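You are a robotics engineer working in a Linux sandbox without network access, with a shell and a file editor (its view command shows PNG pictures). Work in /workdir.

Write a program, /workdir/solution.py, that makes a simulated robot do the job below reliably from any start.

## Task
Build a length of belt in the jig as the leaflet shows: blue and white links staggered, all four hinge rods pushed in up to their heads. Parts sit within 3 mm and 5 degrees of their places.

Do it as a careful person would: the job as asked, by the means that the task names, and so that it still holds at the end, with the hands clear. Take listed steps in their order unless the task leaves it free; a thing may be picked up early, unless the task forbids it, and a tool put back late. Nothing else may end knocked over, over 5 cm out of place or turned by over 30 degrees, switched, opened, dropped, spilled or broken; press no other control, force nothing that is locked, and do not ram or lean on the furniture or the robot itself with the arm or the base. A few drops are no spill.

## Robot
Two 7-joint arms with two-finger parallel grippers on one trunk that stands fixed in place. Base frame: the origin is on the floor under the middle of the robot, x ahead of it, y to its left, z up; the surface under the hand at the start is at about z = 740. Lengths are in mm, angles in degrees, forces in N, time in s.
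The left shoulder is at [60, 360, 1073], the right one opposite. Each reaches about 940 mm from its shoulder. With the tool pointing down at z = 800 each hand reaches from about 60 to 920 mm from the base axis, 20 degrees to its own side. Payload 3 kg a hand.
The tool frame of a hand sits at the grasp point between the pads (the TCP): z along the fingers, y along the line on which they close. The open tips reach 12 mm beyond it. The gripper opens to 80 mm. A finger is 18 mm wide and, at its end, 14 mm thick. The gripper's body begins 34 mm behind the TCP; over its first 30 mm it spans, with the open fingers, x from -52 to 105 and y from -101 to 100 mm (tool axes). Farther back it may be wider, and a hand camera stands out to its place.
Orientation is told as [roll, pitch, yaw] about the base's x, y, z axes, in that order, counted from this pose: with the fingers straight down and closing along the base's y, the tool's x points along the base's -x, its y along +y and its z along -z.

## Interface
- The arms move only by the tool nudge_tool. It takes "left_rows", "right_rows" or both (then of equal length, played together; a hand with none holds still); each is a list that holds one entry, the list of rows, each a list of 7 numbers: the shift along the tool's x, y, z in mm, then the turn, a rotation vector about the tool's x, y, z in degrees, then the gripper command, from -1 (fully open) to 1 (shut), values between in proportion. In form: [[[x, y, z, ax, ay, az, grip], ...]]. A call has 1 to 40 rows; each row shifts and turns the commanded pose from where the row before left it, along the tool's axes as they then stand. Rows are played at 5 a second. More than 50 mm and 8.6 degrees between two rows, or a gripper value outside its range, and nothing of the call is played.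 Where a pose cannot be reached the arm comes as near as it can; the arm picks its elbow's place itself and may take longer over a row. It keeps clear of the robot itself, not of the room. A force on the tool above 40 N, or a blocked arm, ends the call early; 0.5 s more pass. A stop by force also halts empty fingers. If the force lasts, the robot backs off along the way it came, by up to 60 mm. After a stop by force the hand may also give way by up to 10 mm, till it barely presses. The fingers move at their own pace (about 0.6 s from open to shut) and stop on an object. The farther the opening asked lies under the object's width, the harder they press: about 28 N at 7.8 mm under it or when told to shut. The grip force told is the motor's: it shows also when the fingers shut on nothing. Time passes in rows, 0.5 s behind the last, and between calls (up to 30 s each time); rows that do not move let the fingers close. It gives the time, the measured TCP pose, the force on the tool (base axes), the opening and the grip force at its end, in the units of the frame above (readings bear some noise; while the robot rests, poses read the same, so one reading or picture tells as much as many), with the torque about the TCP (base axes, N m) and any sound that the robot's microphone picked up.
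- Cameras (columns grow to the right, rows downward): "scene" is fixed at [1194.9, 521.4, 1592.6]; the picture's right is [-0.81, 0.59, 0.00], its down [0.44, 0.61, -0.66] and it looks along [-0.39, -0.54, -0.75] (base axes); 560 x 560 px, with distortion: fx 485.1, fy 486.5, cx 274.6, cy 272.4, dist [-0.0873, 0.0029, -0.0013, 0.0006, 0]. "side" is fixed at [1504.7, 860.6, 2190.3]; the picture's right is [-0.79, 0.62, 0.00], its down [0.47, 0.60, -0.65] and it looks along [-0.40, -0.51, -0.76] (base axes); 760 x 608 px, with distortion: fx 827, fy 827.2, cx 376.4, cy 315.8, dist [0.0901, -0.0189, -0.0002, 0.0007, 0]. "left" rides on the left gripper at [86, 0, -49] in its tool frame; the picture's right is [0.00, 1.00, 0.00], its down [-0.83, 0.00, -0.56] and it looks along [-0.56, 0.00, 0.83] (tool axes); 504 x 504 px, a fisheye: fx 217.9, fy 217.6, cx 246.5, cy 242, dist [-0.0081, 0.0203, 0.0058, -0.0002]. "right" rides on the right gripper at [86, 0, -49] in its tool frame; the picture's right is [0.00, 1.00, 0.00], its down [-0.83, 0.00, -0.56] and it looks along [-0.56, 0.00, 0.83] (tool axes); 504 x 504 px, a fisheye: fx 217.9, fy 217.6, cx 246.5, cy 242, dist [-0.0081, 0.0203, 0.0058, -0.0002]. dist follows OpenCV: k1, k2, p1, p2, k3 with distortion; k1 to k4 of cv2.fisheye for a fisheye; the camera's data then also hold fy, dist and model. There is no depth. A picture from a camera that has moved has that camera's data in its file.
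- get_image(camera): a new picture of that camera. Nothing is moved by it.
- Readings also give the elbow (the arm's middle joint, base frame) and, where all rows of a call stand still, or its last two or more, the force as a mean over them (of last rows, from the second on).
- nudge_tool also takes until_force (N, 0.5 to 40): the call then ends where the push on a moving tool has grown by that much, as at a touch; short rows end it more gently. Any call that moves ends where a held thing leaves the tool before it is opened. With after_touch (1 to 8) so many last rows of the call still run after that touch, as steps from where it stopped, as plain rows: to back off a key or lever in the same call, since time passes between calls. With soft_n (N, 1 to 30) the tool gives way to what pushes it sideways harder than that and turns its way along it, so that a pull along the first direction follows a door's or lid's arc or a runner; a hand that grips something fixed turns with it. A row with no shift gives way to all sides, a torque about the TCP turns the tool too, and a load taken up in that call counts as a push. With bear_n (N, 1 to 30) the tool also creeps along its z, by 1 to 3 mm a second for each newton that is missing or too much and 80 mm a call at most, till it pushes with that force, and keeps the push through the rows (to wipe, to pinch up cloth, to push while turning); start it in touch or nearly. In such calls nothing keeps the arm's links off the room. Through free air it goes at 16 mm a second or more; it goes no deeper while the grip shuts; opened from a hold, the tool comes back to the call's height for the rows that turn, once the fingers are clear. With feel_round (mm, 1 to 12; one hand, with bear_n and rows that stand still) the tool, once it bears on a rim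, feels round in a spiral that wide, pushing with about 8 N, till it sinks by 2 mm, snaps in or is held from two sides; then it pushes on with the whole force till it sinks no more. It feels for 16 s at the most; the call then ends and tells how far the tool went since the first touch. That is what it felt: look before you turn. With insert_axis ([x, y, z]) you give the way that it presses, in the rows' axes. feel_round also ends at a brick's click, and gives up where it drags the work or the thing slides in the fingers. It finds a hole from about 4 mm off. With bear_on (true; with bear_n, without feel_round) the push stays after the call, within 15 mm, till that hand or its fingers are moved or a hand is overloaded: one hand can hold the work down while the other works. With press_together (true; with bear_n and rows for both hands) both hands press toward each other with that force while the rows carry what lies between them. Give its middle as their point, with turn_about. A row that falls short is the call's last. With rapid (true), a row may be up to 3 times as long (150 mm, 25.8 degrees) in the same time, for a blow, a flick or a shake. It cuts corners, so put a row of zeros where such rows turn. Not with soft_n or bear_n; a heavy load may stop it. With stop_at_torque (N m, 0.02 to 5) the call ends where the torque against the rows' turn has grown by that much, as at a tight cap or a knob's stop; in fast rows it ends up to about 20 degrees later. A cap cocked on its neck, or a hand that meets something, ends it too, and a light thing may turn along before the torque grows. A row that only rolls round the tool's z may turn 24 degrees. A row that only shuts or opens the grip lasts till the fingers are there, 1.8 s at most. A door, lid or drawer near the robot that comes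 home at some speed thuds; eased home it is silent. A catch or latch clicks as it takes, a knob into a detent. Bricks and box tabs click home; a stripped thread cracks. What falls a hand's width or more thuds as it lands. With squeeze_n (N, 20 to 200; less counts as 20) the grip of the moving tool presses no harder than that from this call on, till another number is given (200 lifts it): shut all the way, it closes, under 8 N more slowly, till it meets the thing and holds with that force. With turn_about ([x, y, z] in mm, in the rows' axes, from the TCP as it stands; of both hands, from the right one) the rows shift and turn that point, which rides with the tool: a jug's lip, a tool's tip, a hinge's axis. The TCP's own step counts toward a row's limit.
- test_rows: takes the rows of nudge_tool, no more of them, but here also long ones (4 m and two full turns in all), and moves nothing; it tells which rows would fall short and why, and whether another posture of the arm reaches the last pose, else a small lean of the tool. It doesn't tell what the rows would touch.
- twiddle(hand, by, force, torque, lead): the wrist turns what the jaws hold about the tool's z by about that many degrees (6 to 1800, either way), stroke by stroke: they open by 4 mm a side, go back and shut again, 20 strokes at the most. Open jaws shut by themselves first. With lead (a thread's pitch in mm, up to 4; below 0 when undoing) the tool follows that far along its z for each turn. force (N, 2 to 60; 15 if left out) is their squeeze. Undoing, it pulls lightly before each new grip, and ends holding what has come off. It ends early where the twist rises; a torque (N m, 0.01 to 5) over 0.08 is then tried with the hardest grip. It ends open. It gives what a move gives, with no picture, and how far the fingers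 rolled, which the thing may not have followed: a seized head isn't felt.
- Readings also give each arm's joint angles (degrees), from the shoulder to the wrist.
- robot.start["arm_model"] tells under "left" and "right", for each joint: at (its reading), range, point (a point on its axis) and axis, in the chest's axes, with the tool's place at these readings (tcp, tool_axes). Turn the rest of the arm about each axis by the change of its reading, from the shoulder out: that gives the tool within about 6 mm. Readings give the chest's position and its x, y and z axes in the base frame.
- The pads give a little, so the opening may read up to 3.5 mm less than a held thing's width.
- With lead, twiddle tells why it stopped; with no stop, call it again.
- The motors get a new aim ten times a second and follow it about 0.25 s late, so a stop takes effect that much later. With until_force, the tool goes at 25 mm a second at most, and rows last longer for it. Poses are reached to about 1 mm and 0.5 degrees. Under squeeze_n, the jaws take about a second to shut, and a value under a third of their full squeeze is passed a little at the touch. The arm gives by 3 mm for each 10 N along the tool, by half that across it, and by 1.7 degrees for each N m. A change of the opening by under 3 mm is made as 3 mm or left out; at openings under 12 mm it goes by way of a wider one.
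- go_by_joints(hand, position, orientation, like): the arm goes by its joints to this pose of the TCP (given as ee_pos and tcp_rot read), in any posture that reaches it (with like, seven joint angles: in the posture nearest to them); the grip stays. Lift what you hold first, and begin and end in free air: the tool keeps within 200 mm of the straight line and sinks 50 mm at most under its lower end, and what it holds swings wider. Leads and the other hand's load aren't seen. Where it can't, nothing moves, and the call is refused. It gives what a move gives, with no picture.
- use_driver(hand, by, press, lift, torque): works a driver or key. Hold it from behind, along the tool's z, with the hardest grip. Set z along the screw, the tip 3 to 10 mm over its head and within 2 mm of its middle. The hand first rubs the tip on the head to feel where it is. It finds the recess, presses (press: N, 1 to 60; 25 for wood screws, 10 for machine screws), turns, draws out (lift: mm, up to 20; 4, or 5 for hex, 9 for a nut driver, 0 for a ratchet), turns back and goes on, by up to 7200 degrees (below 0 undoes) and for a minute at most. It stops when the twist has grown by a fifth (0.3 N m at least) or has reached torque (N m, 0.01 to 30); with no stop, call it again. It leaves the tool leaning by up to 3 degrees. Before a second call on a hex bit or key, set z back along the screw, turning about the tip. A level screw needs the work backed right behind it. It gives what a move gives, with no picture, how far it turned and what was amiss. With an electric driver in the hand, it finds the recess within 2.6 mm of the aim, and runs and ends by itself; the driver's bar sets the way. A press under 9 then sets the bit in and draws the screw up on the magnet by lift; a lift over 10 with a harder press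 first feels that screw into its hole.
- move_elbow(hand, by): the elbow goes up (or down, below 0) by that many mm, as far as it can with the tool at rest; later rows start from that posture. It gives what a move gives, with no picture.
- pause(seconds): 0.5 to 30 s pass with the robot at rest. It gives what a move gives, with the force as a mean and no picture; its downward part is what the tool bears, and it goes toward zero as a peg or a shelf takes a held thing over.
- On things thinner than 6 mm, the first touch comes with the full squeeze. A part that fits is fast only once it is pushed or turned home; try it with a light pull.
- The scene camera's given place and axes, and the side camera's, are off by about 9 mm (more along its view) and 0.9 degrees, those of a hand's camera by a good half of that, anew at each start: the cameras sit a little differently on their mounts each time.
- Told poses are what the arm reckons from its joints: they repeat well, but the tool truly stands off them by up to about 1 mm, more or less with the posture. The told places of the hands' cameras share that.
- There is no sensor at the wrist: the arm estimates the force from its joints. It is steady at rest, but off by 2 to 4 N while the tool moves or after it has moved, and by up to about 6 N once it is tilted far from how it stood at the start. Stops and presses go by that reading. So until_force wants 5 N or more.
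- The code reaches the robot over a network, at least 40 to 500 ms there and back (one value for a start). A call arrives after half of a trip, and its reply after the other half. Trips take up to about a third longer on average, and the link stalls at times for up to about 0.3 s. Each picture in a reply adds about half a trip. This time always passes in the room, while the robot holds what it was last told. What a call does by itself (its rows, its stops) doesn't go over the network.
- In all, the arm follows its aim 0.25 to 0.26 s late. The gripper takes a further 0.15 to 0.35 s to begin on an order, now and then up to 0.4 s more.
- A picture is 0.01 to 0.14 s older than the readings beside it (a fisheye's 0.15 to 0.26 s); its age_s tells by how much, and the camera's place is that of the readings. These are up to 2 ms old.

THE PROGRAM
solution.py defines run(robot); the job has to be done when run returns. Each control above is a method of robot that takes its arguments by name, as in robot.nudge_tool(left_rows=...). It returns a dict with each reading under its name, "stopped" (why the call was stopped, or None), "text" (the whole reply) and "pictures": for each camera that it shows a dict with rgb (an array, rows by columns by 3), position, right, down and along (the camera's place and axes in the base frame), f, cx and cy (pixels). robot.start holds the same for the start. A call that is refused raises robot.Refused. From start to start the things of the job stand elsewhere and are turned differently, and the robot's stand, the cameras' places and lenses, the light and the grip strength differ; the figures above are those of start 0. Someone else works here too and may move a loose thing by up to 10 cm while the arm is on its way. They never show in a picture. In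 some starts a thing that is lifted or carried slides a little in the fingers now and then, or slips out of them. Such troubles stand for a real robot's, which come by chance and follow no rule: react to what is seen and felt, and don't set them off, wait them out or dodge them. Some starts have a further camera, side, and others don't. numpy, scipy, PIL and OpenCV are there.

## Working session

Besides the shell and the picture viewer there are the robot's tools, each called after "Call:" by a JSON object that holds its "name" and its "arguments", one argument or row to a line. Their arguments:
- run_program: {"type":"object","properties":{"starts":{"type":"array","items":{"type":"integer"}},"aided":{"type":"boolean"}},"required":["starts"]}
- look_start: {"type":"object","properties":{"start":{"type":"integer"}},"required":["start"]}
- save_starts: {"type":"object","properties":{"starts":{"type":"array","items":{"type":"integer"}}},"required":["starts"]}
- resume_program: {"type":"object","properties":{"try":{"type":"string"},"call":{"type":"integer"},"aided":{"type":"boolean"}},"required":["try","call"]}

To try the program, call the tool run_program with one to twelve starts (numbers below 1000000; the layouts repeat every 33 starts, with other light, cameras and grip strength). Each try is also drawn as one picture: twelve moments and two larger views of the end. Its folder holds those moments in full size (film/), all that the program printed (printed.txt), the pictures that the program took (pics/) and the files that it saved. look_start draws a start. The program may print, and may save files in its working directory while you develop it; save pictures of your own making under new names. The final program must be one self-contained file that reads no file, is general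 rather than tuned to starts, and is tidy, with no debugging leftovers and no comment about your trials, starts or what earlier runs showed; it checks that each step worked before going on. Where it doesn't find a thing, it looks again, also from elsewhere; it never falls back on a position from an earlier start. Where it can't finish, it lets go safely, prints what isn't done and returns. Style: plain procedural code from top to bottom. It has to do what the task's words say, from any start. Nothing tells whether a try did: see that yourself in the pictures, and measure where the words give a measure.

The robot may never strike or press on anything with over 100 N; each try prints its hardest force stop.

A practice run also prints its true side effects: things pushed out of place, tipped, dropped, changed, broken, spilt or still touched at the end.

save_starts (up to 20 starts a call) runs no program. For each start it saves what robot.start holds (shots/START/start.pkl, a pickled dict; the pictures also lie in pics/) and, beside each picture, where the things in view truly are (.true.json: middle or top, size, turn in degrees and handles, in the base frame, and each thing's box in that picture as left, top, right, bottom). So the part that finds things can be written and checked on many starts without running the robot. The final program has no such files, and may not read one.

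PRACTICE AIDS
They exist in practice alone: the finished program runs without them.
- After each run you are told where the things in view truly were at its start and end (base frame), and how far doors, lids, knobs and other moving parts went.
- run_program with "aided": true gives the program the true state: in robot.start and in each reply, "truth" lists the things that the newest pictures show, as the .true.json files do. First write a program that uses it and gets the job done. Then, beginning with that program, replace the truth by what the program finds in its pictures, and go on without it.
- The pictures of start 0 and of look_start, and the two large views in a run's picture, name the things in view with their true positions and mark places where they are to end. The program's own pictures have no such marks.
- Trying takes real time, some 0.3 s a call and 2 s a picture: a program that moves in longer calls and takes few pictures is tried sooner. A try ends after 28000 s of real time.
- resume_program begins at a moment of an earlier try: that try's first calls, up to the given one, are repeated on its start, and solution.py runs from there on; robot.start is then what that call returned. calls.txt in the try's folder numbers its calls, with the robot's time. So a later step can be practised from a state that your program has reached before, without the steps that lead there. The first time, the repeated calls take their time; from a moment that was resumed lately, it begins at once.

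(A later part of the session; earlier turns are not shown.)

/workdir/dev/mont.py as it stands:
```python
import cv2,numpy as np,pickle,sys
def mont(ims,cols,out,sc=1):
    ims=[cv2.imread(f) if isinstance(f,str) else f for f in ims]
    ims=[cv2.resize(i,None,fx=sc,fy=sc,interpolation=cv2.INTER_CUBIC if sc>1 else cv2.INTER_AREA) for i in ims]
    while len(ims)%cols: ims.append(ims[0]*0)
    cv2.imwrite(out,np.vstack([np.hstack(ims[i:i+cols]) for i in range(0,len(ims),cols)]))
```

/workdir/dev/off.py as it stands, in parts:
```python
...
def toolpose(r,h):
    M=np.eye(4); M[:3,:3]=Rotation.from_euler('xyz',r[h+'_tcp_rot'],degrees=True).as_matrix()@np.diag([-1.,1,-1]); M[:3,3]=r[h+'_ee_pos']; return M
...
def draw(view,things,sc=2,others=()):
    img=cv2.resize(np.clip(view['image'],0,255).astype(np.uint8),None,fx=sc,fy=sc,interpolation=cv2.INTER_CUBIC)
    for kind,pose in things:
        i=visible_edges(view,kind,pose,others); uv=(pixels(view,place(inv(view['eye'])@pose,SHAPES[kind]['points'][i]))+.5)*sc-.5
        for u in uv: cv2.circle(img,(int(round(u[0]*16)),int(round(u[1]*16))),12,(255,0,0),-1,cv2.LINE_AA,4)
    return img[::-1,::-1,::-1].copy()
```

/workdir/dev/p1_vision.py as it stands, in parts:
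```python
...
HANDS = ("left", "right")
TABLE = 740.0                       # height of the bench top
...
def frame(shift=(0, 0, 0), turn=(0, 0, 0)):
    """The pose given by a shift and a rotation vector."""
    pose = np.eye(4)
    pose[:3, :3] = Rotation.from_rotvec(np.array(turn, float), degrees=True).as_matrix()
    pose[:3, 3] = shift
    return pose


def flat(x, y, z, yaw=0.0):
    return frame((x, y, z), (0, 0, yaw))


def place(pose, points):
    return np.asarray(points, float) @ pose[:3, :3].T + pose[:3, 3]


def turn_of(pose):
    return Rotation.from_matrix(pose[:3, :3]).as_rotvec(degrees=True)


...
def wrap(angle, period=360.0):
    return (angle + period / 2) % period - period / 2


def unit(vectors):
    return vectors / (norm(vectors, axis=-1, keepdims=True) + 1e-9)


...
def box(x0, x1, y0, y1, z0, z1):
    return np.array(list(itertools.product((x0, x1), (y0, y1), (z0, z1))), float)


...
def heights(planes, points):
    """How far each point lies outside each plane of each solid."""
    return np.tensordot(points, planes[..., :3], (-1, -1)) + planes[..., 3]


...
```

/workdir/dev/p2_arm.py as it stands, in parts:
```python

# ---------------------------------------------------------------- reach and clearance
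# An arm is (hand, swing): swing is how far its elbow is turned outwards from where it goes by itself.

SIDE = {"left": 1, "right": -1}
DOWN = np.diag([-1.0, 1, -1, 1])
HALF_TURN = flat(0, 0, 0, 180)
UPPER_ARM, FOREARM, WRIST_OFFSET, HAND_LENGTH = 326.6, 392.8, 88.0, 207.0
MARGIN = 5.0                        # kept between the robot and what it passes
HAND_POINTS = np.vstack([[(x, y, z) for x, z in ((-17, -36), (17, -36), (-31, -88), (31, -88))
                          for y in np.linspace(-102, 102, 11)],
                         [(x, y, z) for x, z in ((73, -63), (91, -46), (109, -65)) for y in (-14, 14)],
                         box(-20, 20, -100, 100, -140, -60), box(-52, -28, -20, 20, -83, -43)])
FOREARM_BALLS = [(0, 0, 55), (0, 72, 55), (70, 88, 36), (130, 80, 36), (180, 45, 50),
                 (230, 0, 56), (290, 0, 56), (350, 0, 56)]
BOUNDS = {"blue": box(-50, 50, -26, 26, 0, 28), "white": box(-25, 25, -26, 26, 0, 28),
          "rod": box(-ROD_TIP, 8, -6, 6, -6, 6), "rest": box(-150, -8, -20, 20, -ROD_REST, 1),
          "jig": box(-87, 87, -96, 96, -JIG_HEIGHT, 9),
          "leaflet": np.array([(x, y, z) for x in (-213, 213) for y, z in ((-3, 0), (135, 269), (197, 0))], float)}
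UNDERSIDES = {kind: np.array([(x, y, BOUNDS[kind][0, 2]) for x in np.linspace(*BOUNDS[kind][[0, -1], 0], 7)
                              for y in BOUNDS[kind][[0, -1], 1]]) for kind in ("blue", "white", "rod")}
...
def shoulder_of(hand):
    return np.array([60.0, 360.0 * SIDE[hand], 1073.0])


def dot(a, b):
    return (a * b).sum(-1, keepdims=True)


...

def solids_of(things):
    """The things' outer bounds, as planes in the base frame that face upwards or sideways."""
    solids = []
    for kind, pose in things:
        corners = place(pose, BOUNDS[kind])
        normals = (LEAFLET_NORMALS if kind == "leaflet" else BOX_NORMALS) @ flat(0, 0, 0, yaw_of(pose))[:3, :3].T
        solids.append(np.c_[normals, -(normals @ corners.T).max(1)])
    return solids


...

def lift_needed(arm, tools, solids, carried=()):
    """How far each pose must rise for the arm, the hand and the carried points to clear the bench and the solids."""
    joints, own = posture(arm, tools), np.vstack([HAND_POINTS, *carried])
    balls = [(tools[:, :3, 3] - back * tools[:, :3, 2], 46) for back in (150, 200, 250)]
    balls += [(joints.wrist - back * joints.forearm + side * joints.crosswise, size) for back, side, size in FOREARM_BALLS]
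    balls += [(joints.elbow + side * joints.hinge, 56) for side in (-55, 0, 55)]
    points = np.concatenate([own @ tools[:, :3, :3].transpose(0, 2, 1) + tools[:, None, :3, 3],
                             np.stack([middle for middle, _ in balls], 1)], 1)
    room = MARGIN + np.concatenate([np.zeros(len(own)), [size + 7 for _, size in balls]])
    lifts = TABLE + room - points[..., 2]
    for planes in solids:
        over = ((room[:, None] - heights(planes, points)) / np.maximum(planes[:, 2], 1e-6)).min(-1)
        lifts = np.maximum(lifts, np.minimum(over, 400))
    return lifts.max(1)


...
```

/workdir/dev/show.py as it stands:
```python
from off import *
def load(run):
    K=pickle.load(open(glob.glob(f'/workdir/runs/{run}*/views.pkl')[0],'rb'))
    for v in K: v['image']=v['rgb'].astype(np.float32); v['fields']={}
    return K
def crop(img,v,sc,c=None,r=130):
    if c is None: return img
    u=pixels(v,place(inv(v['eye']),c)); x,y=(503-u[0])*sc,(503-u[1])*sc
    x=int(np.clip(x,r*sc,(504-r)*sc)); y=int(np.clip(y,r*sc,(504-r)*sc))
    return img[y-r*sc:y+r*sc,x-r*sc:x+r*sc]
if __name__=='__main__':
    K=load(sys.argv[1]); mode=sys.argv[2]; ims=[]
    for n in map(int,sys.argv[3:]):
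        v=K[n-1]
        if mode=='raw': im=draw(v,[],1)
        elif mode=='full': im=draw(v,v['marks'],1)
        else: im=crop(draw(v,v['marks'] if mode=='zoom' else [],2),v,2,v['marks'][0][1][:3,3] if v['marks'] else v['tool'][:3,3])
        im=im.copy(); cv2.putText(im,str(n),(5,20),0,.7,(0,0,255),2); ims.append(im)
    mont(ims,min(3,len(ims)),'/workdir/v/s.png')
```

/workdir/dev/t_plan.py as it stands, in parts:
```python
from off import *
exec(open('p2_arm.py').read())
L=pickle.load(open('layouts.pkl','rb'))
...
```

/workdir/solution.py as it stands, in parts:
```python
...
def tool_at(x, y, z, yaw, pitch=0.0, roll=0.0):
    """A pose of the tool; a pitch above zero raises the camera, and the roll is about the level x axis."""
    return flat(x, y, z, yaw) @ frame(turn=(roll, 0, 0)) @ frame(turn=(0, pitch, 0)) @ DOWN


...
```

```bash
cd /workdir/dev; cat > t_ik.py <<'E'
import pickle,sys,glob,numpy as np
from off import *
np.set_printoptions(precision=1,suppress=True,linewidth=200)
def model(st,h):
    m=st['arm_model'][h]; ch=np.eye(4); ch[:3,3]=st['chest position']; ch[:3,:3]=np.array(st['chest axes']).T
    T=np.eye(4); T[:3,3]=m['tcp']; T[:3,:3]=Rotation.from_matrix(np.array(m['tool_axes']).T).as_matrix()
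    return np.array(m['at']),place(ch,m['point']),unit(np.array(m['axis'])@ch[:3,:3].T),ch@T
def fk(M,q):
    at,P,A,T=M; G=np.eye(4); ps=[];ax=[]
    for k in range(7):
        ps.append(place(G,P[k])); ax.append(G[:3,:3]@A[k])
        R=frame(P[k],A[k]*(q[k]-at[k]))@frame(-P[k]); G=G@R
    return G@T,np.array(ps),np.array(ax)
def sim(M,q,T,rows,wr=300,gain=0,home=None,lam=1,its=3,w=np.ones(7)):
    for r in rows:
        T=T@frame(r[:3],r[3:6])
        for it in range(its):
            F,ps,ax=fk(M,q)
            J=np.vstack([np.cross(ax,F[:3,3]-ps).T,wr*ax.T])*w
            e=np.r_[T[:3,3]-F[:3,3],wr*np.radians(turn_of(T@inv(F)))]
            Ji=J.T@inv(J@J.T+lam**2*np.eye(6))
            dq=np.degrees(Ji@e)
            if gain and it==0: dq=dq+(np.eye(7)-Ji@J)@(gain*(home-q))
            q=q+dq*w
    return q
if __name__=='__main__':
  for run,h in (('40','left'),('49','right')):
    st,C=pickle.load(open(f'/workdir/runs/010_start{run}/calls.pkl','rb')); M=model(st,h); prev=st
    for i,(n,arg,r) in enumerate(C[:130],1):
        if h+'_rows' in arg and len(arg[h+'_rows'][0])>12 and not r['stopped']:
            q0=np.array(prev[h+'_joint angles']); q1=np.array(r[h+'_joint angles'])
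            q=sim(M,q0,fk(M,q0)[0],arg[h+'_rows'][0])
            print(i,len(arg[h+'_rows'][0]),q0,q1,q-q1)
        if h+'_joint angles' in r: prev=r
E
python3 t_ik.py
```

```text
12 18 [ 6.1 33.2  6.2 72.2 -3.5 74.8 12.2] [29.9 40.9  5.6 88.5 -4.6 51.  63.6] [-0.2  0.1  0.4  0.2 -0.4 -0.4  0.1]
14 16 [29.9 40.9  5.6 88.5 -4.6 51.  63.6] [ 14.7  42.8  22.7  89.1 -19.7  52.1 -29.3] [-0.6  0.1  0.7 -0.2 -0.1  0.3 -0.1]
16 16 [ 14.7  42.8  22.7  89.1 -19.7  52.1 -29.3] [   3.6   51.6   39.7   82.5  -35.7   58.8 -122.3] [ 0.8 -0.3 -0.9 -0.2  0.5 -0.  -0.1]
18 29 [   3.6   51.6   39.7   82.5  -35.7   58.8 -122.3] [-45.2 -29.1  22.7 145.4  12.3  62.4 -45.8] [-1.3 -0.2  1.2  0.3  0.7 -0.3 -0.7]
29 33 [-33.1 -27.   11.5 145.7   6.   61.1 -40.7] [   2.2   85.3   43.5   45.9  -61.    19.8 -167. ] [-0.7  0.9  2.4 -0.4 -2.   0.9 -0. ]
43 25 [ 88.3  75.9 -69.1 101.2  34.1  50.4 -98.8] [  89.6   56.5 -122.4  142.7   45.9   80.3  -73.9] [ 0.7 -0.4 -0.3  0.2 -0.7 -0.4  0.7]
88 28 [ 125.2   31.9 -148.6  145.8   18.2   63.2  -50.6] [ 164.   -70.6 -125.7   70.1  -56.9   66.3  -49.3] [  7.    7.7 -14.6   1.5  15.7  -6.7  -5.1]
91 28 [ 164.   -70.6 -125.7   70.1  -56.9   66.3  -49.2] [ 42.  -48.  -54.3 143.1 -38.8  73.9  -3.7] [-0.5  0.6  0.5  0.1  0.6 -0.3 -0.1]
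119 25 [ 20.2 -33.7 -37.6 144.9 -21.9  64.4 -17.9] [ 39.2  36.  -19.2 110.9  19.   36.1 -71.3] [ 2.5  0.4 -2.5 -0.2  2.5  0.7 -1.8]
125 13 [ 28.1  40.   -7.5 109.8   9.3  30.9 -65.7] [ 35.1  46.2  -5.8  84.2   5.5  50.  -62.6] [-0.3  0.   0.3  0.1 -0.4 -0.2  0.3]
11 22 [ 9.3 33.1  1.6 72.1 -0.8 74.9 10.7] [ -7.3 -27.3 -12.5 145.8  -6.5  60.9 -30.2] [-0.1  0.2  0.1 -0.2  0.1  0.3 -0.4]
23 30 [ -7.3 -27.3 -12.5 145.8  -6.5  60.9 -30.1] [25.5 50.1  7.3 72.5 -6.4 57.7 63.4] [-0.5  0.4  0.7 -0.8 -1.   0.4  0.9]
25 16 [25.5 50.1  7.3 72.5 -6.4 57.7 63.4] [ 13.4  51.9  23.1  73.  -21.   59.2 -30.7] [-0.8  0.2  1.   0.1 -0.8  0.   0. ]
27 16 [ 13.4  51.9  23.1  73.  -21.   59.2 -30.7] [   7.4   60.    36.5   64.3  -34.4   65.8 -126.5] [-0.5  0.4  1.2  0.  -1.1  0.2  0.4]
29 13 [   7.4   60.    36.5   64.3  -34.4   65.8 -126.5] [  -2.7   79.    40.2   54.5  -52.3   22.9 -172.1] [ 0.5 -0.3 -1.  -0.1  1.   0.1 -0.2]
35 22 [ 35.   73.7 -46.3  49.7  28.4 102.4 -30. ] [ 39.5  55.1 -46.5  96.3  83.2  73.9  46.3] [ 0.4  0.4 -0.5  0.   0.5  0.2 -0.3]
42 40 [ 16.6  44.5 -18.9  97.2  68.5  63.   46.8] [   8.4   37.5   10.4  104.4   -5.2   43.  -142. ] [-0.5  0.   0.4  0.1 -0.1 -0.3  0.3]
49 18 [  -7.5   49.    29.2   98.1  -26.1   49.5 -148.5] [ 15.9  62.   16.   59.   -7.   56.7 -63.3] [ 0.   0.2 -0.3 -0.4  0.5  0.2 -0.2]
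67 30 [ 15.3  60.6  16.3  60.5  -6.7  56.1 -63.1] [-16.3 -26.5  -4.1 145.5  -2.1  61.4 -33.9] [-0.4 -0.2  0.4  0.3  0.3 -0.2  0.1]
93 23 [-16.2 -26.5  -4.1 145.5  -2.1  61.4 -33.9] [  7.7  40.1   3.8 100.1  -3.8  40.2 103.4] [-1.6 -0.   1.9  0.4 -1.5 -0.1  1.1]
96 22 [  7.7  40.1   3.8 100.2  -3.8  40.1 103.4] [-21.4  33.5  32.9 107.3 -24.5  46.3 -26.6] [ 0.7 -0.4 -0.8  0.1  0.7 -0.1 -0.5]
104 13 [ -5.1  49.6  23.   95.7 -27.4  40.7 -59.6] [  9.   54.5  24.7  73.9 -24.5  56.6 -52.3] [-0.2  0.7  0.6 -0.9 -0.2  0.9  0.2]
```

```bash
cd /workdir; grep -A8 -m1 "PLAN ROD" runs/010_start49/log.txt | cut -c1-150;  grep -A22 "^372s.*PLAN 6" runs/010_start60/log.txt | cut -c1-150; cd dev; python3 - <<'E'
from show import *
ims=[]
for run,n,c in (('010_start67',48,'tip'),('010_start68',48,'tip'),('010_start41',48,'tip'),('010_start52',65,None),('010_start49',52,None),('010_start60',44,None)):
    v=load(run)[n-1]
    if c:
        while not (v['marks'] and v['marks'][0][0]=='rod'): n+=1; v=load(run)[n-1]
        im=crop(draw(v,v['marks'],5),v,5,place(v['marks'][0][1],(-110,0,0)),52)
    else: im=crop(draw(v,v['marks'],2),v,2,v['marks'][0][1][:3,3])
    im=im.copy(); cv2.putText(im,run[4:]+' '+str(n),(5,20),0,.7,(0,0,255),2); ims.append(im)
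mont(ims,3,'/workdir/v/s.png')
E
```

```text
474s c258 #51 l PLAN ROD -38 [765.9 441.4 759.0] 15.54 0 [21.9 -0.0 178.7]
474s c258 #51 r travel [430.0 -500.0 1070.0] 15.00 rows 28 top 1070.00 swing 1.13
482s c259 #51 l travel [765.8 442.4 808.0] -86.68 rows 19 top 1070.00 swing -6.16
488s c261 #52 l close rod [766.6 441.8 759.1] 93.34 moved 0.93 0.67
492s c263 #52 l gripped 4.36 0 0.10 [1.7 3.9 1.0] [-1.9, 1.0, 0.5]
495s c265 #52 l PLAN ROD -38 [766.6 441.8 759.1] 15.55 0 [21.9 -0.0 178.7]
495s c265 #52 l travel [766.6 442.8 808.1] -86.66 rows 2 top 808.11 swing -11.14
498s c267 #53 l close rod [766.4 442.7 759.3] 93.41 moved 0.94 0.85
502s c269 #53 l gripped 4.76 0 0.10 [1.5 4.4 1.0] [-0.2, -0.4, -1.7]
372s c190 #40 l PLAN 6 white [888.9 59.5 740.0] swing 0 cost 255.04 [7.9 29.6 -70.8] 12.00 to [684.6 -66.4 740.0]
372s c190 #40 r travel [430.0 -500.0 1070.0] 15.00 rows 11 top 1070.00 swing -12.96
377s c191 #40 l travel [877.8 54.8 818.6] 133.15 rows 32 top 1070.00 swing -9.64
385s c193 #41 l close white [888.1 58.5 740.0] 23.74 moved 1.27 0.90
391s c196 #41 l gripped 3.13 5.00 29.70 [4.0 0.9 4.8] [-1.2, -0.5, 2.6]
391s c196 #41 l travel [672.6 -66.4 806.6] 180.00 rows 11 top 814.48 swing 7.95
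395s c198 #42 l in hand [1.8 0.6 -8.6] [0.3 -5.6 -0.0] 0.76
402s c202 #42 l PLAN 6 white [684.6 -66.4 740.0] swing 0 cost 16.53 [0.0 0.0 0.0] 0.00 to [797.6 179.6 770.0]
402s c202 #42 l travel [684.6 -66.4 812.8] 180.00 rows 6 top 822.03 swing -8.91
405s c204 #43 l close white [688.8 -67.3 740.0] -179.60 moved 4.23 0.76
410s c206 #43 l gripped 3.53 0 0.00 [3.3 -1.0 0.5] [-0.5, 2.0, 0.6]
413s c208 #43 l PLAN 6 white [688.8 -67.3 740.0] swing 0 cost 16.60 [0.0 0.0 0.0] 0.00 to [797.6 179.6 770.0]
413s c208 #43 l travel [688.8 -67.3 812.8] -179.60 rows 2 top 812.80 swing 5.49
415s c210 #44 l close white [688.7 -67.2 740.0] -179.56 moved 0.10 0.84
420s c212 #44 l gripped 3.74 0 0.10 [3.6 -0.7 0.6] [0.1, -0.9, 0.6]
423s c214 #44 l PLAN 6 white [688.7 -67.2 740.0] swing 0 cost 16.60 [0.0 0.0 0.0] 0.00 to [797.6 179.6 770.0]
423s c214 #44 l travel [688.7 -67.2 812.8] -179.56 rows 2 top 812.80 swing 5.01
425s c216 #45 l close white [688.5 -67.1 740.0] -179.38 moved 0.22 0.84
429s c218 #45 l gripped 3.88 0 0.00 [3.8 -0.4 0.6] [-0.4, -0.3, 0.3]
433s c220 #45 l PLAN 6 white [688.5 -67.1 740.0] swing 0 cost 16.59 [0.0 0.0 0.0] 0.00 to [797.6 179.6 770.0]
433s c220 #45 l travel [688.5 -67.1 812.8] -179.38 rows 2 top 812.80 swing 4.79
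435s c222 #46 l close white [688.8 -67.3 740.0] -179.48 moved 0.37 0.78
439s c224 #46 l gripped 3.66 0 0.00 [3.6 -0.6 0.5] [-0.5, 0.8, 0.0]
```

View /workdir/v/s.png

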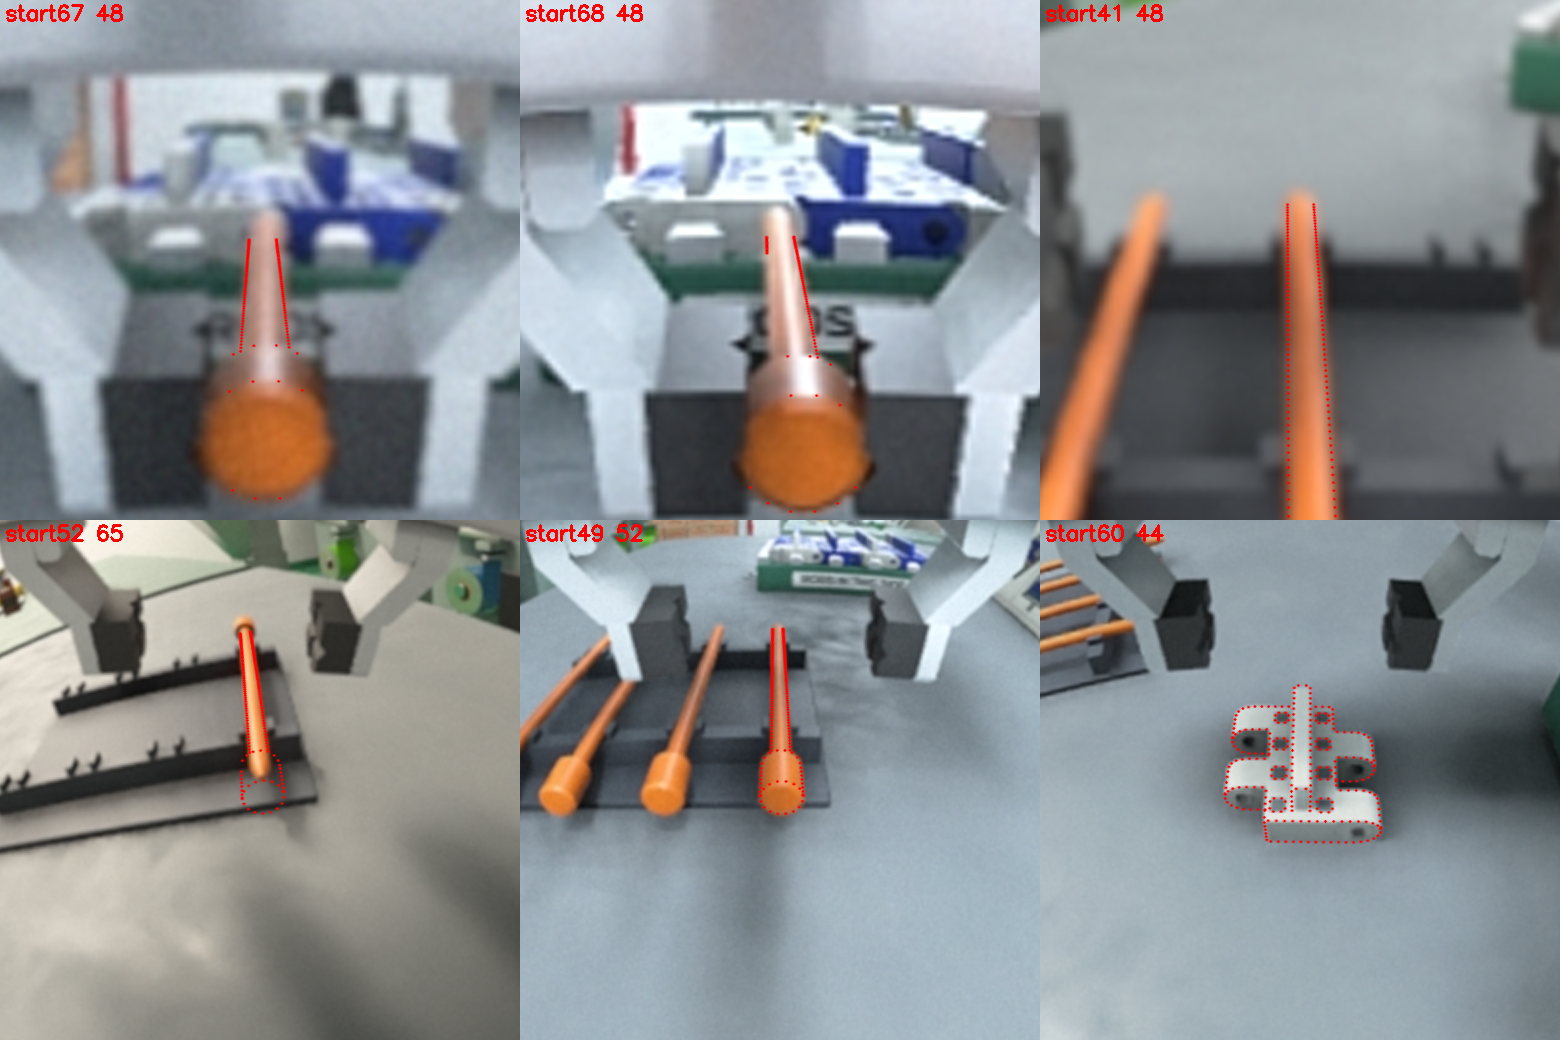

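```bash
cd /workdir/dev; cp p2_arm.py p2_old.py; python3 - <<'E'
s=open('p2_arm.py').read()
head='''

# ---------------------------------------------------------------- reach and clearance

SIDE = {"left": 1, "right": -1}
ARMS = {}                           # each arm's joints, as the robot tells them at the start
SWINGS = (0, 25, -25, 50)           # readings of the third joint to choose from; it turns the elbow outwards
DOWN = np.diag([-1.0, 1, -1, 1])
HALF_TURN = flat(0, 0, 0, 180)
MARGIN = 5.0                        # kept between the hand and what it passes; the arm keeps twice as much
HAND_POINTS = np.vstack([[(x, y, z) for x, z in ((-17, -36), (17, -36), (-31, -88), (31, -88))
                          for y in np.linspace(-102, 102, 11)],
                         [(x, y, z) for x, z in ((73, -63), (91, -46), (109, -65)) for y in (-14, 14)],
                         box(-20, 20, -100, 100, -140, -60), box(-52, -28, -20, 20, -83, -43)])
# Balls that fill the arm: a joint, how far from it along its axis and along the next joint's, and the radius.
ARM_BALLS = np.array([(2, -200, 0, 60), (2, -140, 0, 60), (2, -80, 0, 60), (3, -55, 0, 58), (3, 0, 0, 58),
                      (3, 55, 0, 58), (4, -350, 0, 56), (4, -290, 0, 56), (4, -230, 0, 56), (4, -180, 45, 50),
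                      (4, -130, 80, 36), (4, -70, 88, 36), (4, 0, 72, 55), (4, 0, 0, 55)])
'''
a=s.index('BOUNDS = {'); b=s.index('def dot(a, b):')
mid=s[a:b]
kin='''def read_arm(reading, hand):
    told, chest = reading["arm_model"][hand], frame(reading["chest position"])
    tool = frame(told["tcp"])
    for pose, axes in ((chest, reading["chest axes"]), (tool, told["tool_axes"])):
        pose[:3, :3] = Rotation.from_matrix(np.transpose(axes)).as_matrix()
    return SimpleNamespace(at=np.array(told["at"]), limits=np.transpose(told["range"]), tool=chest @ tool,
                           points=place(chest, told["point"]), axes=unit(np.array(told["axis"]) @ chest[:3, :3].T))


def chain(hand, angles):
    """For each set of joint angles: the tool's pose, a point on each joint's axis, and those axes."""
    arm = ARMS[hand]
    turns = Rotation.from_rotvec(((angles - arm.at)[..., None] * arm.axes).reshape(-1, 3), degrees=True)
    moves = np.tile(np.eye(4), (len(angles), 7, 1, 1))
    moves[..., :3, :3] = turns.as_matrix().reshape(-1, 7, 3, 3)
    moves[..., :3, 3] = arm.points - np.einsum("nkij,kj->nki", moves[..., :3, :3], arm.points)
    for k in range(1, 7):
        moves[:, k] = moves[:, k - 1] @ moves[:, k]
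    points, axes = (np.einsum("nkij,kj->nki", moves[..., :3, :3], vectors) for vectors in (arm.points, arm.axes))
    return moves[:, 6] @ arm.tool, points + moves[..., :3, 3], axes


def heading_of(hand, points):
    """In which direction the points lie from the shoulder."""
    ahead = points - shoulder_of(hand)
    return np.degrees(np.arctan2(ahead[..., 1], ahead[..., 0]))


def joints_for(hand, tools, swing):
    """The joint angles that take the tool to each pose, and by how much they miss it."""
    heading = heading_of(hand, tools[:, :3, 3] - 150 * tools[:, :3, 2])
    angles, misses = np.tile((0.0, 45, 0, 90, 0, 50, 0), (len(tools), 1)), np.zeros(len(tools))
    angles[:, 0], angles[:, 2] = -SIDE[hand] * heading - 0.6 * swing, swing
    angles[:, 6] = SIDE[hand] * (np.degrees(np.arctan2(-tools[:, 0, 1], tools[:, 1, 1])) - heading)
    free, going = [0, 1, 3, 4, 5, 6], np.arange(len(tools))
    for repeat in range(12):
        now, points, axes = chain(hand, angles[going])
        turns = Rotation.from_matrix(tools[going, :3, :3] @ now[:, :3, :3].transpose(0, 2, 1)).as_rotvec()
        errors = np.hstack([tools[going, :3, 3] - now[:, :3, 3], 300 * turns])
        slopes = np.dstack([np.cross(axes, now[:, None, :3, 3] - points), 300 * axes])[:, free]
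        steps = np.linalg.solve(slopes @ slopes.transpose(0, 2, 1) + 60 * np.eye(6), slopes @ errors[..., None])[..., 0]
        angles[going[:, None], free] += np.degrees(steps) / np.maximum(abs(steps).max(1, keepdims=True) / 0.5, 1)
        angles[:, 6] = wrap(angles[:, 6] + 45) - 45
        angles, misses[going] = np.clip(angles, *ARMS[hand].limits), norm(errors, axis=1)
        going = going[misses[going] > 0.5]
        if not len(going):
            break
    return angles, misses


def strain(hand, angles, misses):
    """How awkward each posture is: 0 is easy, infinite is out of reach."""
    slack = np.minimum(angles - ARMS[hand].limits[0], ARMS[hand].limits[1] - angles).min(1)
    cost = (np.maximum(62 - angles[:, 3], 0) ** 2 / 15 + np.maximum(24 - slack, 0) + np.maximum(20 - angles[:, 5], 0)
            + np.maximum(abs(angles[:, 4]) - 70, 0) + 0.4 * abs(angles[:, 2]))
    return np.where((misses > 1) | (slack < 4) | (angles[:, 3] < 35), np.inf, cost)


'''
a=s.index('def solids_of('); b=s.index('def lift_needed(')
sol=s[a:b]
rest='''def lift_needed(hand, angles, solids, carried=()):
    """How far each posture must rise for the arm, the hand and the carried points to clear the bench and the solids."""
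    tools, joints, axes = chain(hand, angles)
    own = np.vstack([box(0, 0, 0, 0, -250, -150)[:2], HAND_POINTS, *carried])
    joint, along, across, radius = ARM_BALLS.T
    points = np.hstack([joints[:, joint] + along[:, None] * axes[:, joint] + across[:, None] * axes[:, joint + 1],
                        own @ tools[:, :3, :3].transpose(0, 2, 1) + tools[:, None, :3, 3]])
    room = MARGIN + np.concatenate([radius + MARGIN, (50, 50), np.zeros(len(own) - 2)])
    lifts = TABLE + room - points[..., 2]
    for planes in solids:
        over = ((room[:, None] - heights(planes, points)) / np.maximum(planes[:, 2], 1e-6)).min(-1)
        lifts = np.maximum(lifts, np.minimum(over, 400))
    return lifts.max(1)


'''
open('p2_new.py','w').write(head+mid+kin+sol+rest)
E
cat > t_kin.py <<'E'
from off import *
exec(open('p2_new.py').read())
np.set_printoptions(precision=1,suppress=True,linewidth=200)
def clear(hand,q,leaf):
    tools,joints,axes=chain(hand,q[None]); joint,along,across,radius=ARM_BALLS.T
    P=(joints[:, joint] + along[:, None] * axes[:, joint] + across[:, None] * axes[:, joint + 1])[0]
    return heights(solids_of([('leaflet',leaf)])[0],P).max(1)-radius
for run,h,calls in (('40','left',(29,33,35,36,37)),('49','right',(29,32,34))):
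    st,C=pickle.load(open(f'/workdir/runs/010_start{run}/calls.pkl','rb'))
    for hh in HANDS: ARMS[hh]=read_arm(st,hh)
    leaf=pickle.load(open(f'/workdir/runs/010_start{run}/views.pkl','rb'))[10]['leaflet']
    for c in calls: print(run,c,clear(h,np.array(C[c-1][2][h+'_joint angles']),leaf))
    for hh in HANDS:
        Q=np.array([r[hh+'_joint angles'] for _,_,r in C if hh+'_joint angles' in r]); T=np.array([toolpose(r,hh) for _,_,r in C if hh+'_joint angles' in r])
        F=chain(hh,Q)[0]; e=norm(F[:,:3,3]-T[:,:3,3],axis=1)
        t=time.time(); A,m=joints_for(hh,T,Q[:,2]); d=abs(A-Q).max(1)
        print(hh,'fk err',e.mean(),e.max(),'ik',len(Q),round(time.time()-t,3),'miss>1',(m>1).sum(),'diff>5',(d>5).sum(),'of j3<60:',((d>5)&(abs(Q[:,2])<60)).sum())
print(ARMS['left'].axes,ARMS['left'].points, ARMS['left'].limits)
E
python3 t_kin.py
```

```text
40 29 [269.8 217.1 193.4  73.1  97.1 121.  382.6 350.3 317.9 334.5 363.4 353.5 302.4 243.8]
40 33 [223.5 176.1 128.7  10.6  50.7  90.8 379.9 344.9 309.9 318.7 328.4 300.4 252.1 207.4]
40 35 [370.  327.4 284.8 168.1 177.4 193.8  70.2  48.8  27.3  42.2  75.9  87.2  65.2  19.3]
40 36 [341.  312.1 283.3 180.8 175.  182.   93.5  64.3  35.2  37.6  68.1  70.1  39.6   0.4]
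40 37 [348.8 319.  289.2 182.2 180.  177.9 110.5  77.5  44.5  45.8  72.5  69.9  34.4  -3.6]
left fk err 0.4826595543431041 1.4019716796278368 ik 228 0.014 miss>1 11 diff>5 6 of j3<60: 1
right fk err 0.7229714203672404 1.619181740723735 ik 228 0.008 miss>1 0 diff>5 0 of j3<60: 0
49 29 [202.1 172.3 151.2 105.4  79.4  68.2 139.9 130.8 134.3 128.8 137.9 154.1 170.5 217.4]
49 32 [194.8 153.1 125.3  90.5  48.9  31.8 114.3 106.4 110.5 107.5 118.6 135.5 151.6 194.9]
49 34 [177.5 129.6 111.4  84.7  40.2   2.1  86.1  97.4 125.5 152.  189.6 228.7 263.3 286. ]
left fk err 0.5880072392864514 1.5990696563238493 ik 248 0.011 miss>1 0 diff>5 0 of j3<60: 0
right fk err 0.6772780871270605 1.7379386601496354 ik 248 0.008 miss>1 0 diff>5 0 of j3<60: 0
[[ 0.   0.  -1. ]
 [-0.8  0.6  0. ]
 [ 0.2  0.2 -1. ]
 [-0.8  0.7  0. ]
 [-0.5 -0.6  0.7]
 [-0.8  0.7  0. ]
 [ 0.   0.   1. ]] [[  59.9  359.9 1073.2]
 [  59.9  359.9 1073.2]
 [   5.6  295.3 1377.7]
 [  57.9  355.1 1399.8]
 [ 278.1  609.7 1197.3]
 [ 278.1  609.7 1197.3]
 [ 335.4  676.2 1090.2]] [[-164.  -99. -164.    6. -164.  -33. -209.]
 [ 164.   99.  164.  174.  164.  179.  119.]]
```

```bash
cd /workdir/dev; python3 - <<'E'
s=open('p2_new.py').read()
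s=s.replace('''    joint, along, across, radius = ARM_BALLS.T
''','''    joint, along, across, radius = ARM_BALLS.T
    axes[:, ::2] *= -SIDE[hand]     # the left arm's rolling joints count the other way round
''')
open('p2_new.py','w').write(s)
s=open('t_kin.py').read()
s=s.replace("ARM_BALLS.T\n","ARM_BALLS.T; axes[:, ::2] *= -SIDE[hand]\n").replace("print(ARMS","#")
open('t_kin.py','w').write(s)
E
python3 t_kin.py | grep -v fk
cat > t_gbj.py <<'E'

def run(robot):
    r = robot.start
    for h in HANDS: ARMS[h] = read_arm(r, h)
    np.set_printoptions(precision=1, suppress=True, linewidth=200)
    h = "right"
    goals = [((600, -400, 1000, 0), 0), ((600, -400, 1000, 0), 25), ((600, -400, 1000, 0), 0), ((620, -400, 1000, 0), 0), ((620, -400, 830, 0), 0), ((720, -400, 830, 30), 0),
             ((520, -400, 830, -60), 0), ((520, -400, 830, 150), 0), ((800, -450, 830, 150, 20), 0), ((430, -500, 1070, 15), 0), ((700, -480, 790, 15), 0), ((500, -480, 790, 15), 0),
             ((500, -700, 850, -40), 0), ((700, -100, 850, 40), 0)]
    for g, sw in goals:
        T = tool_at(*g)
        q, m = joints_for(h, T[None], sw)
        q0 = np.array(r[h + "_joint angles"]); t0 = r["clock"]
        F = chain(h, np.linspace(q0, q[0], 20))[0][:, :3, 3]
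        try:
            r = robot.go_by_joints(hand=h, position=[float(v) for v in T[:3, 3]], orientation=[float(v) for v in Rotation.from_matrix((T @ DOWN)[:3, :3]).as_euler("xyz", degrees=True)], like=[float(v) for v in q[0]])
        except robot.Refused as e:
            print("refused", g, e); continue
        print(g, "dq", round(abs(q[0] - q0).max()), "len", round(norm(np.diff(F, axis=0), axis=1).sum()), "sink", round(min(F[0, 2], F[-1, 2]) - F[:, 2].min()), "t", round(r["clock"] - t0, 1), "err", np.array(r[h + "_ee_pos"]) - T[:3, 3], np.array(r[h + "_joint angles"]) - q[0], r["stopped"])
    print([t for t in r["text"].split("\n") if not t.startswith(("left_", "right_", "chest"))])
    r = robot.nudge_tool(right_rows=[[[0, 0, 0, 0, 0, 0, -1]] * 3]); print(r[h + "_ee_pos"])
    r = robot.nudge_tool(right_rows=[[[0, 0, 10, 0, 0, 0, -1]] * 3]); print(r[h + "_ee_pos"], r[h + "_joint angles"])
E
cat p1_vision.py p2_new.py t_gbj.py > ../solution.py
```

```text
40 29 [165.  144.4 140.8  73.1  97.1 121.  158.5 163.8 180.2 236.4 292.5 315.4 302.4 243.8]
40 33 [151.1 113.5  98.1  10.6  50.7  90.8 109.2 125.9 142.5 190.3 239.9 261.5 252.1 207.4]
40 35 [212.7 202.5 192.9 168.1 177.4 193.8 164.  107.9  66.   71.5 102.7 101.6  65.2  19.3]
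40 36 [208.8 196.7 206.2 180.8 175.  182.  144.   91.6  39.2  31.5  57.8  64.6  39.6   0.4]
40 37 [207.2 194.3 209.8 182.2 180.  177.9 142.7  82.8  32.   19.   42.8  53.9  34.4  -3.6]
49 29 [202.1 172.3 151.2 105.4  79.4  68.2 139.9 130.8 134.3 128.8 137.9 154.1 170.5 217.4]
49 32 [194.8 153.1 125.3  90.5  48.9  31.8 114.3 106.4 110.5 107.5 118.6 135.5 151.6 194.9]
49 34 [177.5 129.6 111.4  84.7  40.2   2.1  86.1  97.4 125.5 152.  189.6 228.7 263.3 286. ]
```

Call:
{"name": "run_program", "arguments": {
  "starts": [0]
}}

```text
start 0: the program ran to its end; ended at 35 s after 16 calls; force stops 0; side effects: none; picture: runs/011_start0/film.png
truly, at the start (base frame, mm): long belt link middle [831.0, -351.0, 754.0], turned -167.0 degrees; short belt link middle [869.0, -91.0, 754.0], turned -85.0 degrees; long belt link middle [516.0, -154.0, 754.0], turned 93.0 degrees; short belt link middle [683.0, -300.0, 754.0], turned -15.0 degrees; long belt link middle [554.0, -281.0, 754.0], turned 85.0 degrees; short belt link middle [436.0, -286.0, 754.0], turned 163.0 degrees; long belt link middle [573.0, 137.0, 754.0], turned 70.0 degrees; short belt link middle [818.0, 58.0, 754.0], turned -166.0 degrees; hinge rod middle [753.0, 377.0, 759.0], turned 129.0 degrees; hinge rod middle [727.0, 356.0, 759.0], turned 129.0 degrees; hinge rod middle [701.0, 334.0, 759.0], turned 129.0 degrees; hinge rod middle [674.0, 313.0, 759.0], turned 129.0 degrees; belt leaflet middle [350.0, -8.0, 873.0], turned 94.0 degrees; rod rest middle [718.0, 340.0, 750.0], turned 129.0 degrees
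truly, at the end (base frame, mm): long belt link middle [831.0, -351.0, 754.0], turned -167.0 degrees; short belt link middle [869.0, -91.0, 754.0], turned -85.0 degrees; long belt link middle [516.0, -154.0, 754.0], turned 93.0 degrees; short belt link middle [683.0, -300.0, 754.0], turned -15.0 degrees; long belt link middle [554.0, -281.0, 754.0], turned 85.0 degrees; short belt link middle [436.0, -286.0, 754.0], turned 163.0 degrees; long belt link middle [573.0, 137.0, 754.0], turned 70.0 degrees; short belt link middle [818.0, 58.0, 754.0], turned -166.0 degrees; hinge rod middle [753.0, 377.0, 759.0], turned 129.0 degrees; hinge rod middle [727.0, 356.0, 759.0], turned 129.0 degrees; hinge rod middle [701.0, 334.0, 759.0], turned 129.0 degrees; hinge rod middle [674.0, 313.0, 759.0], turned 129.0 degrees; belt leaflet middle [350.0, -8.0, 873.0], turned 94.0 degrees; rod rest middle [718.0, 340.0, 750.0], turned 129.0 degrees
(600, -400, 1000, 0) dq 16 len 160 sink 0 t 1.4 err [-0.5 -0.3 -0.2] [ 2.5 -0.  -2.5  0.1  0.3 -0.1 -0.2] None
(600, -400, 1000, 0) dq 28 len 2 sink 1 t 1.4 err [-0.2 -0.5 -0.3] [ 2.9 -0.1 -2.9  0.   0.3 -0.1 -0.1] None
(600, -400, 1000, 0) dq 22 len 2 sink 1 t 1.5 err [ 0.1 -0.1  0. ] [-9.4  0.1  9.6  0.  -0.7 -0.1  0.6] None
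(620, -400, 1000, 0) dq 10 len 20 sink 0 t 1.1 err [ 0.1 -0.7 -0.2] [-0.5  0.   0.5  0.1 -0.  -0.1 -0. ] None
(620, -400, 830, 0) dq 22 len 170 sink 0 t 1.4 err [ 0.4 -0.5  0.6] [-0.5 -0.1  0.4 -0.1 -0.2 -0.1  0.2] None
(720, -400, 830, 30) dq 30 len 99 sink 0 t 1.5 err [ 0.3  0.1 -0.8] [-0.3  0.2  0.4 -0.2 -0.6  0.3  0.4] None
(520, -400, 830, -60) dq 88 len 200 sink 0 t 2.8 err [-0.4  0.4  0.3] [ 1.4 -0.1 -1.2  0.2  0.7 -0.3 -0.7] None
(520, -400, 830, 150) dq 209 len 1 sink 0 t 5.8 err [0.1 0.2 0.3] [-1.2 -0.   1.1 -0.1 -1.2  0.1  1.1] None
(800, -450, 830, 150, 20) dq 52 len 284 sink 0 t 2.2 err [-0.1 -0.3 -0.5] [ 0.7  0.  -0.8 -0.   0.7  0.1 -0.4] None
(430, -500, 1070, 15) dq 105 len 474 sink 0 t 3.3 err [ 0.  -0.4  0.4] [-0.5  0.   0.5 -0.1  0.2 -0.1 -0.3] None
(700, -480, 790, 15) dq 68 len 409 sink 0 t 2.7 err [0.2 0.2 0. ] [-0.7  0.1  0.7 -0.1 -0.8  0.   0.4] None
(500, -480, 790, 15) dq 42 len 201 sink 1 t 2.0 err [ 0.4 -0.2  0. ] [-0.5  0.   0.5  0.  -0.7 -0.3  0.5] None
(500, -700, 850, -40) dq 32 len 231 sink 0 t 2.3 err [0.5 0.6 0.2] [ 0.8 -0.1 -0.7  0.1  0.6 -0.2 -0.6] None
(700, -100, 850, 40) dq 59 len 667 sink 0 t 2.6 err [ 0.1  1.8 -0.1] [-0.8  0.1  1.1 -0.1 -0.9 -0.1  0.7] None
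['clock: 32.0']
[700.2, -99.6, 850.2]
[699.9, -99.9, 819.6] [21.1, 43.3, 1.2, 92.9, -1.0, 43.7, -17.2]
```

```bash
cd /workdir; cat runs/010_start*/log.txt | grep lowered | awk '{print $6}' | sort -n | tr '\n' ' '; echo; cat runs/010_start*/log.txt | grep -E "LAID" | sed 's/[][]//g' | awk '{printf "%s ", $NF; for(i=7;i<=12;i++){a=($i<0?-$i:$i); if(a>m[i])m[i]=a}} END{print ""; for(i=7;i<=12;i++) printf "%s ", m[i]; print ""}'; cat runs/010_start*/log.txt | grep -E " in hand" | grep -v rod | sed 's/[][]//g' | awk '{ big=0; for(i=7;i<=12;i++){a=($i<0?-$i:$i); if(a>2.5)big=1}; if(big||$NF<0.6) print}' | cut -c1-100; cat runs/010_start*/log.txt | grep -E "close " | awk '$NF<0.65' | cut -c1-110; cat runs/010_start*/log.txt | grep -E "pushed|threading" | awk '$5=="pushed" || $7>3.2' | cut -c1-110 | head -20; grep -h "reply\|commanded pose now" -r runs/009_start6/printed.txt | cut -c1-420 | head -1
```

```text
-0.58 -0.49 -0.33 -0.33 -0.23 -0.20 -0.11 -0.10 -0.08 -0.05 -0.05 -0.03 -0.03 -0.03 -0.01 0.01 0.02 0.05 0.07 0.11 0.13 0.17 0.19 0.20 0.22 0.23 0.24 0.29 0.29 0.33 0.34 0.35 0.37 0.41 0.43 0.44 0.46 0.47 0.49 0.50 0.54 0.55 0.57 0.57 0.58 0.61 0.63 0.63 0.64 0.64 0.71 0.75 0.76 0.77 0.79 0.81 0.81 0.81 0.85 0.86 
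0.85 0.85 0.87 0.81 0.90 0.81 0.89 0.84 0.90 0.84 0.87 0.85 0.81 0.89 0.86 0.81 0.89 0.76 0.88 0.87 0.85 0.87 0.89 0.85 0.78 0.78 0.89 0.82 0.77 0.92 0.90 0.87 0.85 0.80 0.75 0.84 0.83 0.76 0.88 0.86 0.78 0.87 0.86 0.46 0.88 0.82 0.75 0.86 0.74 0.81 0.88 0.94 0.90 0.89 0.88 0.86 0.81 0.51 0.89 0.89 
1.2 1.4 1.3 1.5 0.9 0.5 
104s c36 #13 r in hand 5.7 -0.0 0.1 -0.2 -0.0 -0.2 0.77
110s c38 #12 l in hand -8.9 0.0 2.0 0.0 -0.0 0.2 0.82
272s c128 #27 l in hand 6.5 0.1 -0.1 0.2 0.0 -0.2 0.77
150s c61 #16 l in hand -0.4 0.1 -7.4 0.4 -1.0 0.1 0.82
111s c37 #12 r in hand -2.1 0.2 -2.4 0.1 -5.9 0.3 0.84
238s c106 #24 r in hand -2.5 -0.7 -6.2 -1.6 -0.7 -0.6 0.64
245s c114 #25 r in hand 2.1 1.0 -2.6 1.7 0.3 0.6 0.89
288s c139 #29 l in hand 2.8 0.4 -0.4 0.3 -0.3 0.3 0.64
102s c31 #12 r in hand -6.6 -0.1 0.5 -0.1 -0.2 0.1 0.75
187s c77 #19 r in hand -0.3 -0.1 -6.0 -0.3 -2.2 -0.1 0.88
262s c132 #28 l in hand -0.1 0.2 -5.1 0.2 -0.1 0.1 0.78
395s c198 #42 l in hand 1.8 0.6 -8.6 0.3 -5.6 -0.0 0.76
118s c37 #12 l in hand 3.3 0.4 1.6 -0.1 -0.5 0.4 0.76
205s c90 #21 l close white [766.9 109.9 740.0] 82.40 moved 28.91 0.09
353s c177 #34 l close white [721.4 283.3 740.0] 116.38 moved 25.33 0.23
418s c209 #41 r close white [352.8 250.2 740.0] 139.04 moved 28.40 0.15
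605s c334 #58 l close rod [808.4 488.7 746.1] 115.74 moved 15.87 0.29
215s c95 #21 r close white [704.8 -204.1 740.0] -88.49 moved 28.23 0.44
501s c280 #49 l pushed -2.25 [-1.7, 2.5, 0.9]
555s c314 #54 l pushed -2.44 [-1.0, 4.1, 0.9]
610s c349 #59 l pushed -2.32 [-1.5, 4.7, 1.2]
670s c386 #64 l pushed -2.42 [-0.6, 5.7, 0.6]
478s c256 #46 l pushed -1.60 [-0.3, 4.2, -1.8]
534s c290 #51 l pushed -1.40 [0.2, 2.2, -1.1]
594s c328 #56 l pushed -1.69 [-1.3, 4.2, -0.2]
659s c369 #62 l pushed -1.52 [0.7, 4.4, -0.4]
562s c305 #53 r pushed -2.02 [-1.7, -2.5, -0.9]
614s c337 #58 r pushed -1.82 [-0.5, -1.0, -1.6]
653s c364 #63 r threading 70 3.22 [0.8, 0.6, -1.1] [0.04, 0.2, 0.27]
669s c372 #63 r pushed -1.92 [-1.3, -0.5, -1.5]
708s c398 #68 r threading 130 25.69 [0.0, 1.2, -1.6] [-0.09, 0.32, 0.08]
535s c271 #48 r threading 130 17.04 [0.9, -1.7, -0.5] [0.07, 0.11, -0.12]
493s c252 #48 l threading 130 18.72 [1.0, 2.2, -1.4] [-0.07, -0.02, 0.0]
281s #29 l STOP stopped in row 11 (left hand): the force on the tool changed by as much as was asked; the commanded pose now lies on the row's line, as far along as the tool got ['right_elbow: [14.0, -299.9, 1391.0]', "stopped in row 11 (left hand): the force on the tool changed by as much as was asked; the commanded pose now lies on the row's line, as far along as the tool got"] [659.0 54.7 797.2] [658.5 54.7 797.5]
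```

```bash
cd /workdir/dev; cat > t_rod.py <<'E'
from show import *
ims=[]
def orange(v):
    r,g,b=v['image'].transpose(2,0,1)
    o=(r-b)/(r+b+40); o2=(r-g)/(r+g+40)
    m=(r+g+b>150)
    return np.clip(np.minimum(o-np.median(o[m]),3*(o2-np.median(o2[m]))),0,1)
for run in ('010_start67','010_start68','010_start41','010_start36','009_start0','009_start6'):
    K=load(run); ns=[i for i,v in enumerate(K) if v['marks'] and v['marks'][0][0]=='rod' and v['marks'][0][1][2,3]>770]
    for i in (ns[0],ns[-1]):
        v=K[i]; c=place(v['marks'][0][1],(-110,0,0))
        a=crop(draw(v,[],4),v,4,c,32)
        w=dict(v,image=np.dstack([np.sqrt(orange(v))*400]*3))
        ims+=[a,crop(draw(w,[],4),v,4,c,32)]
mont(ims,6,'/workdir/v/s.png')
E
python3 t_rod.py
```

```text
(no output)
```

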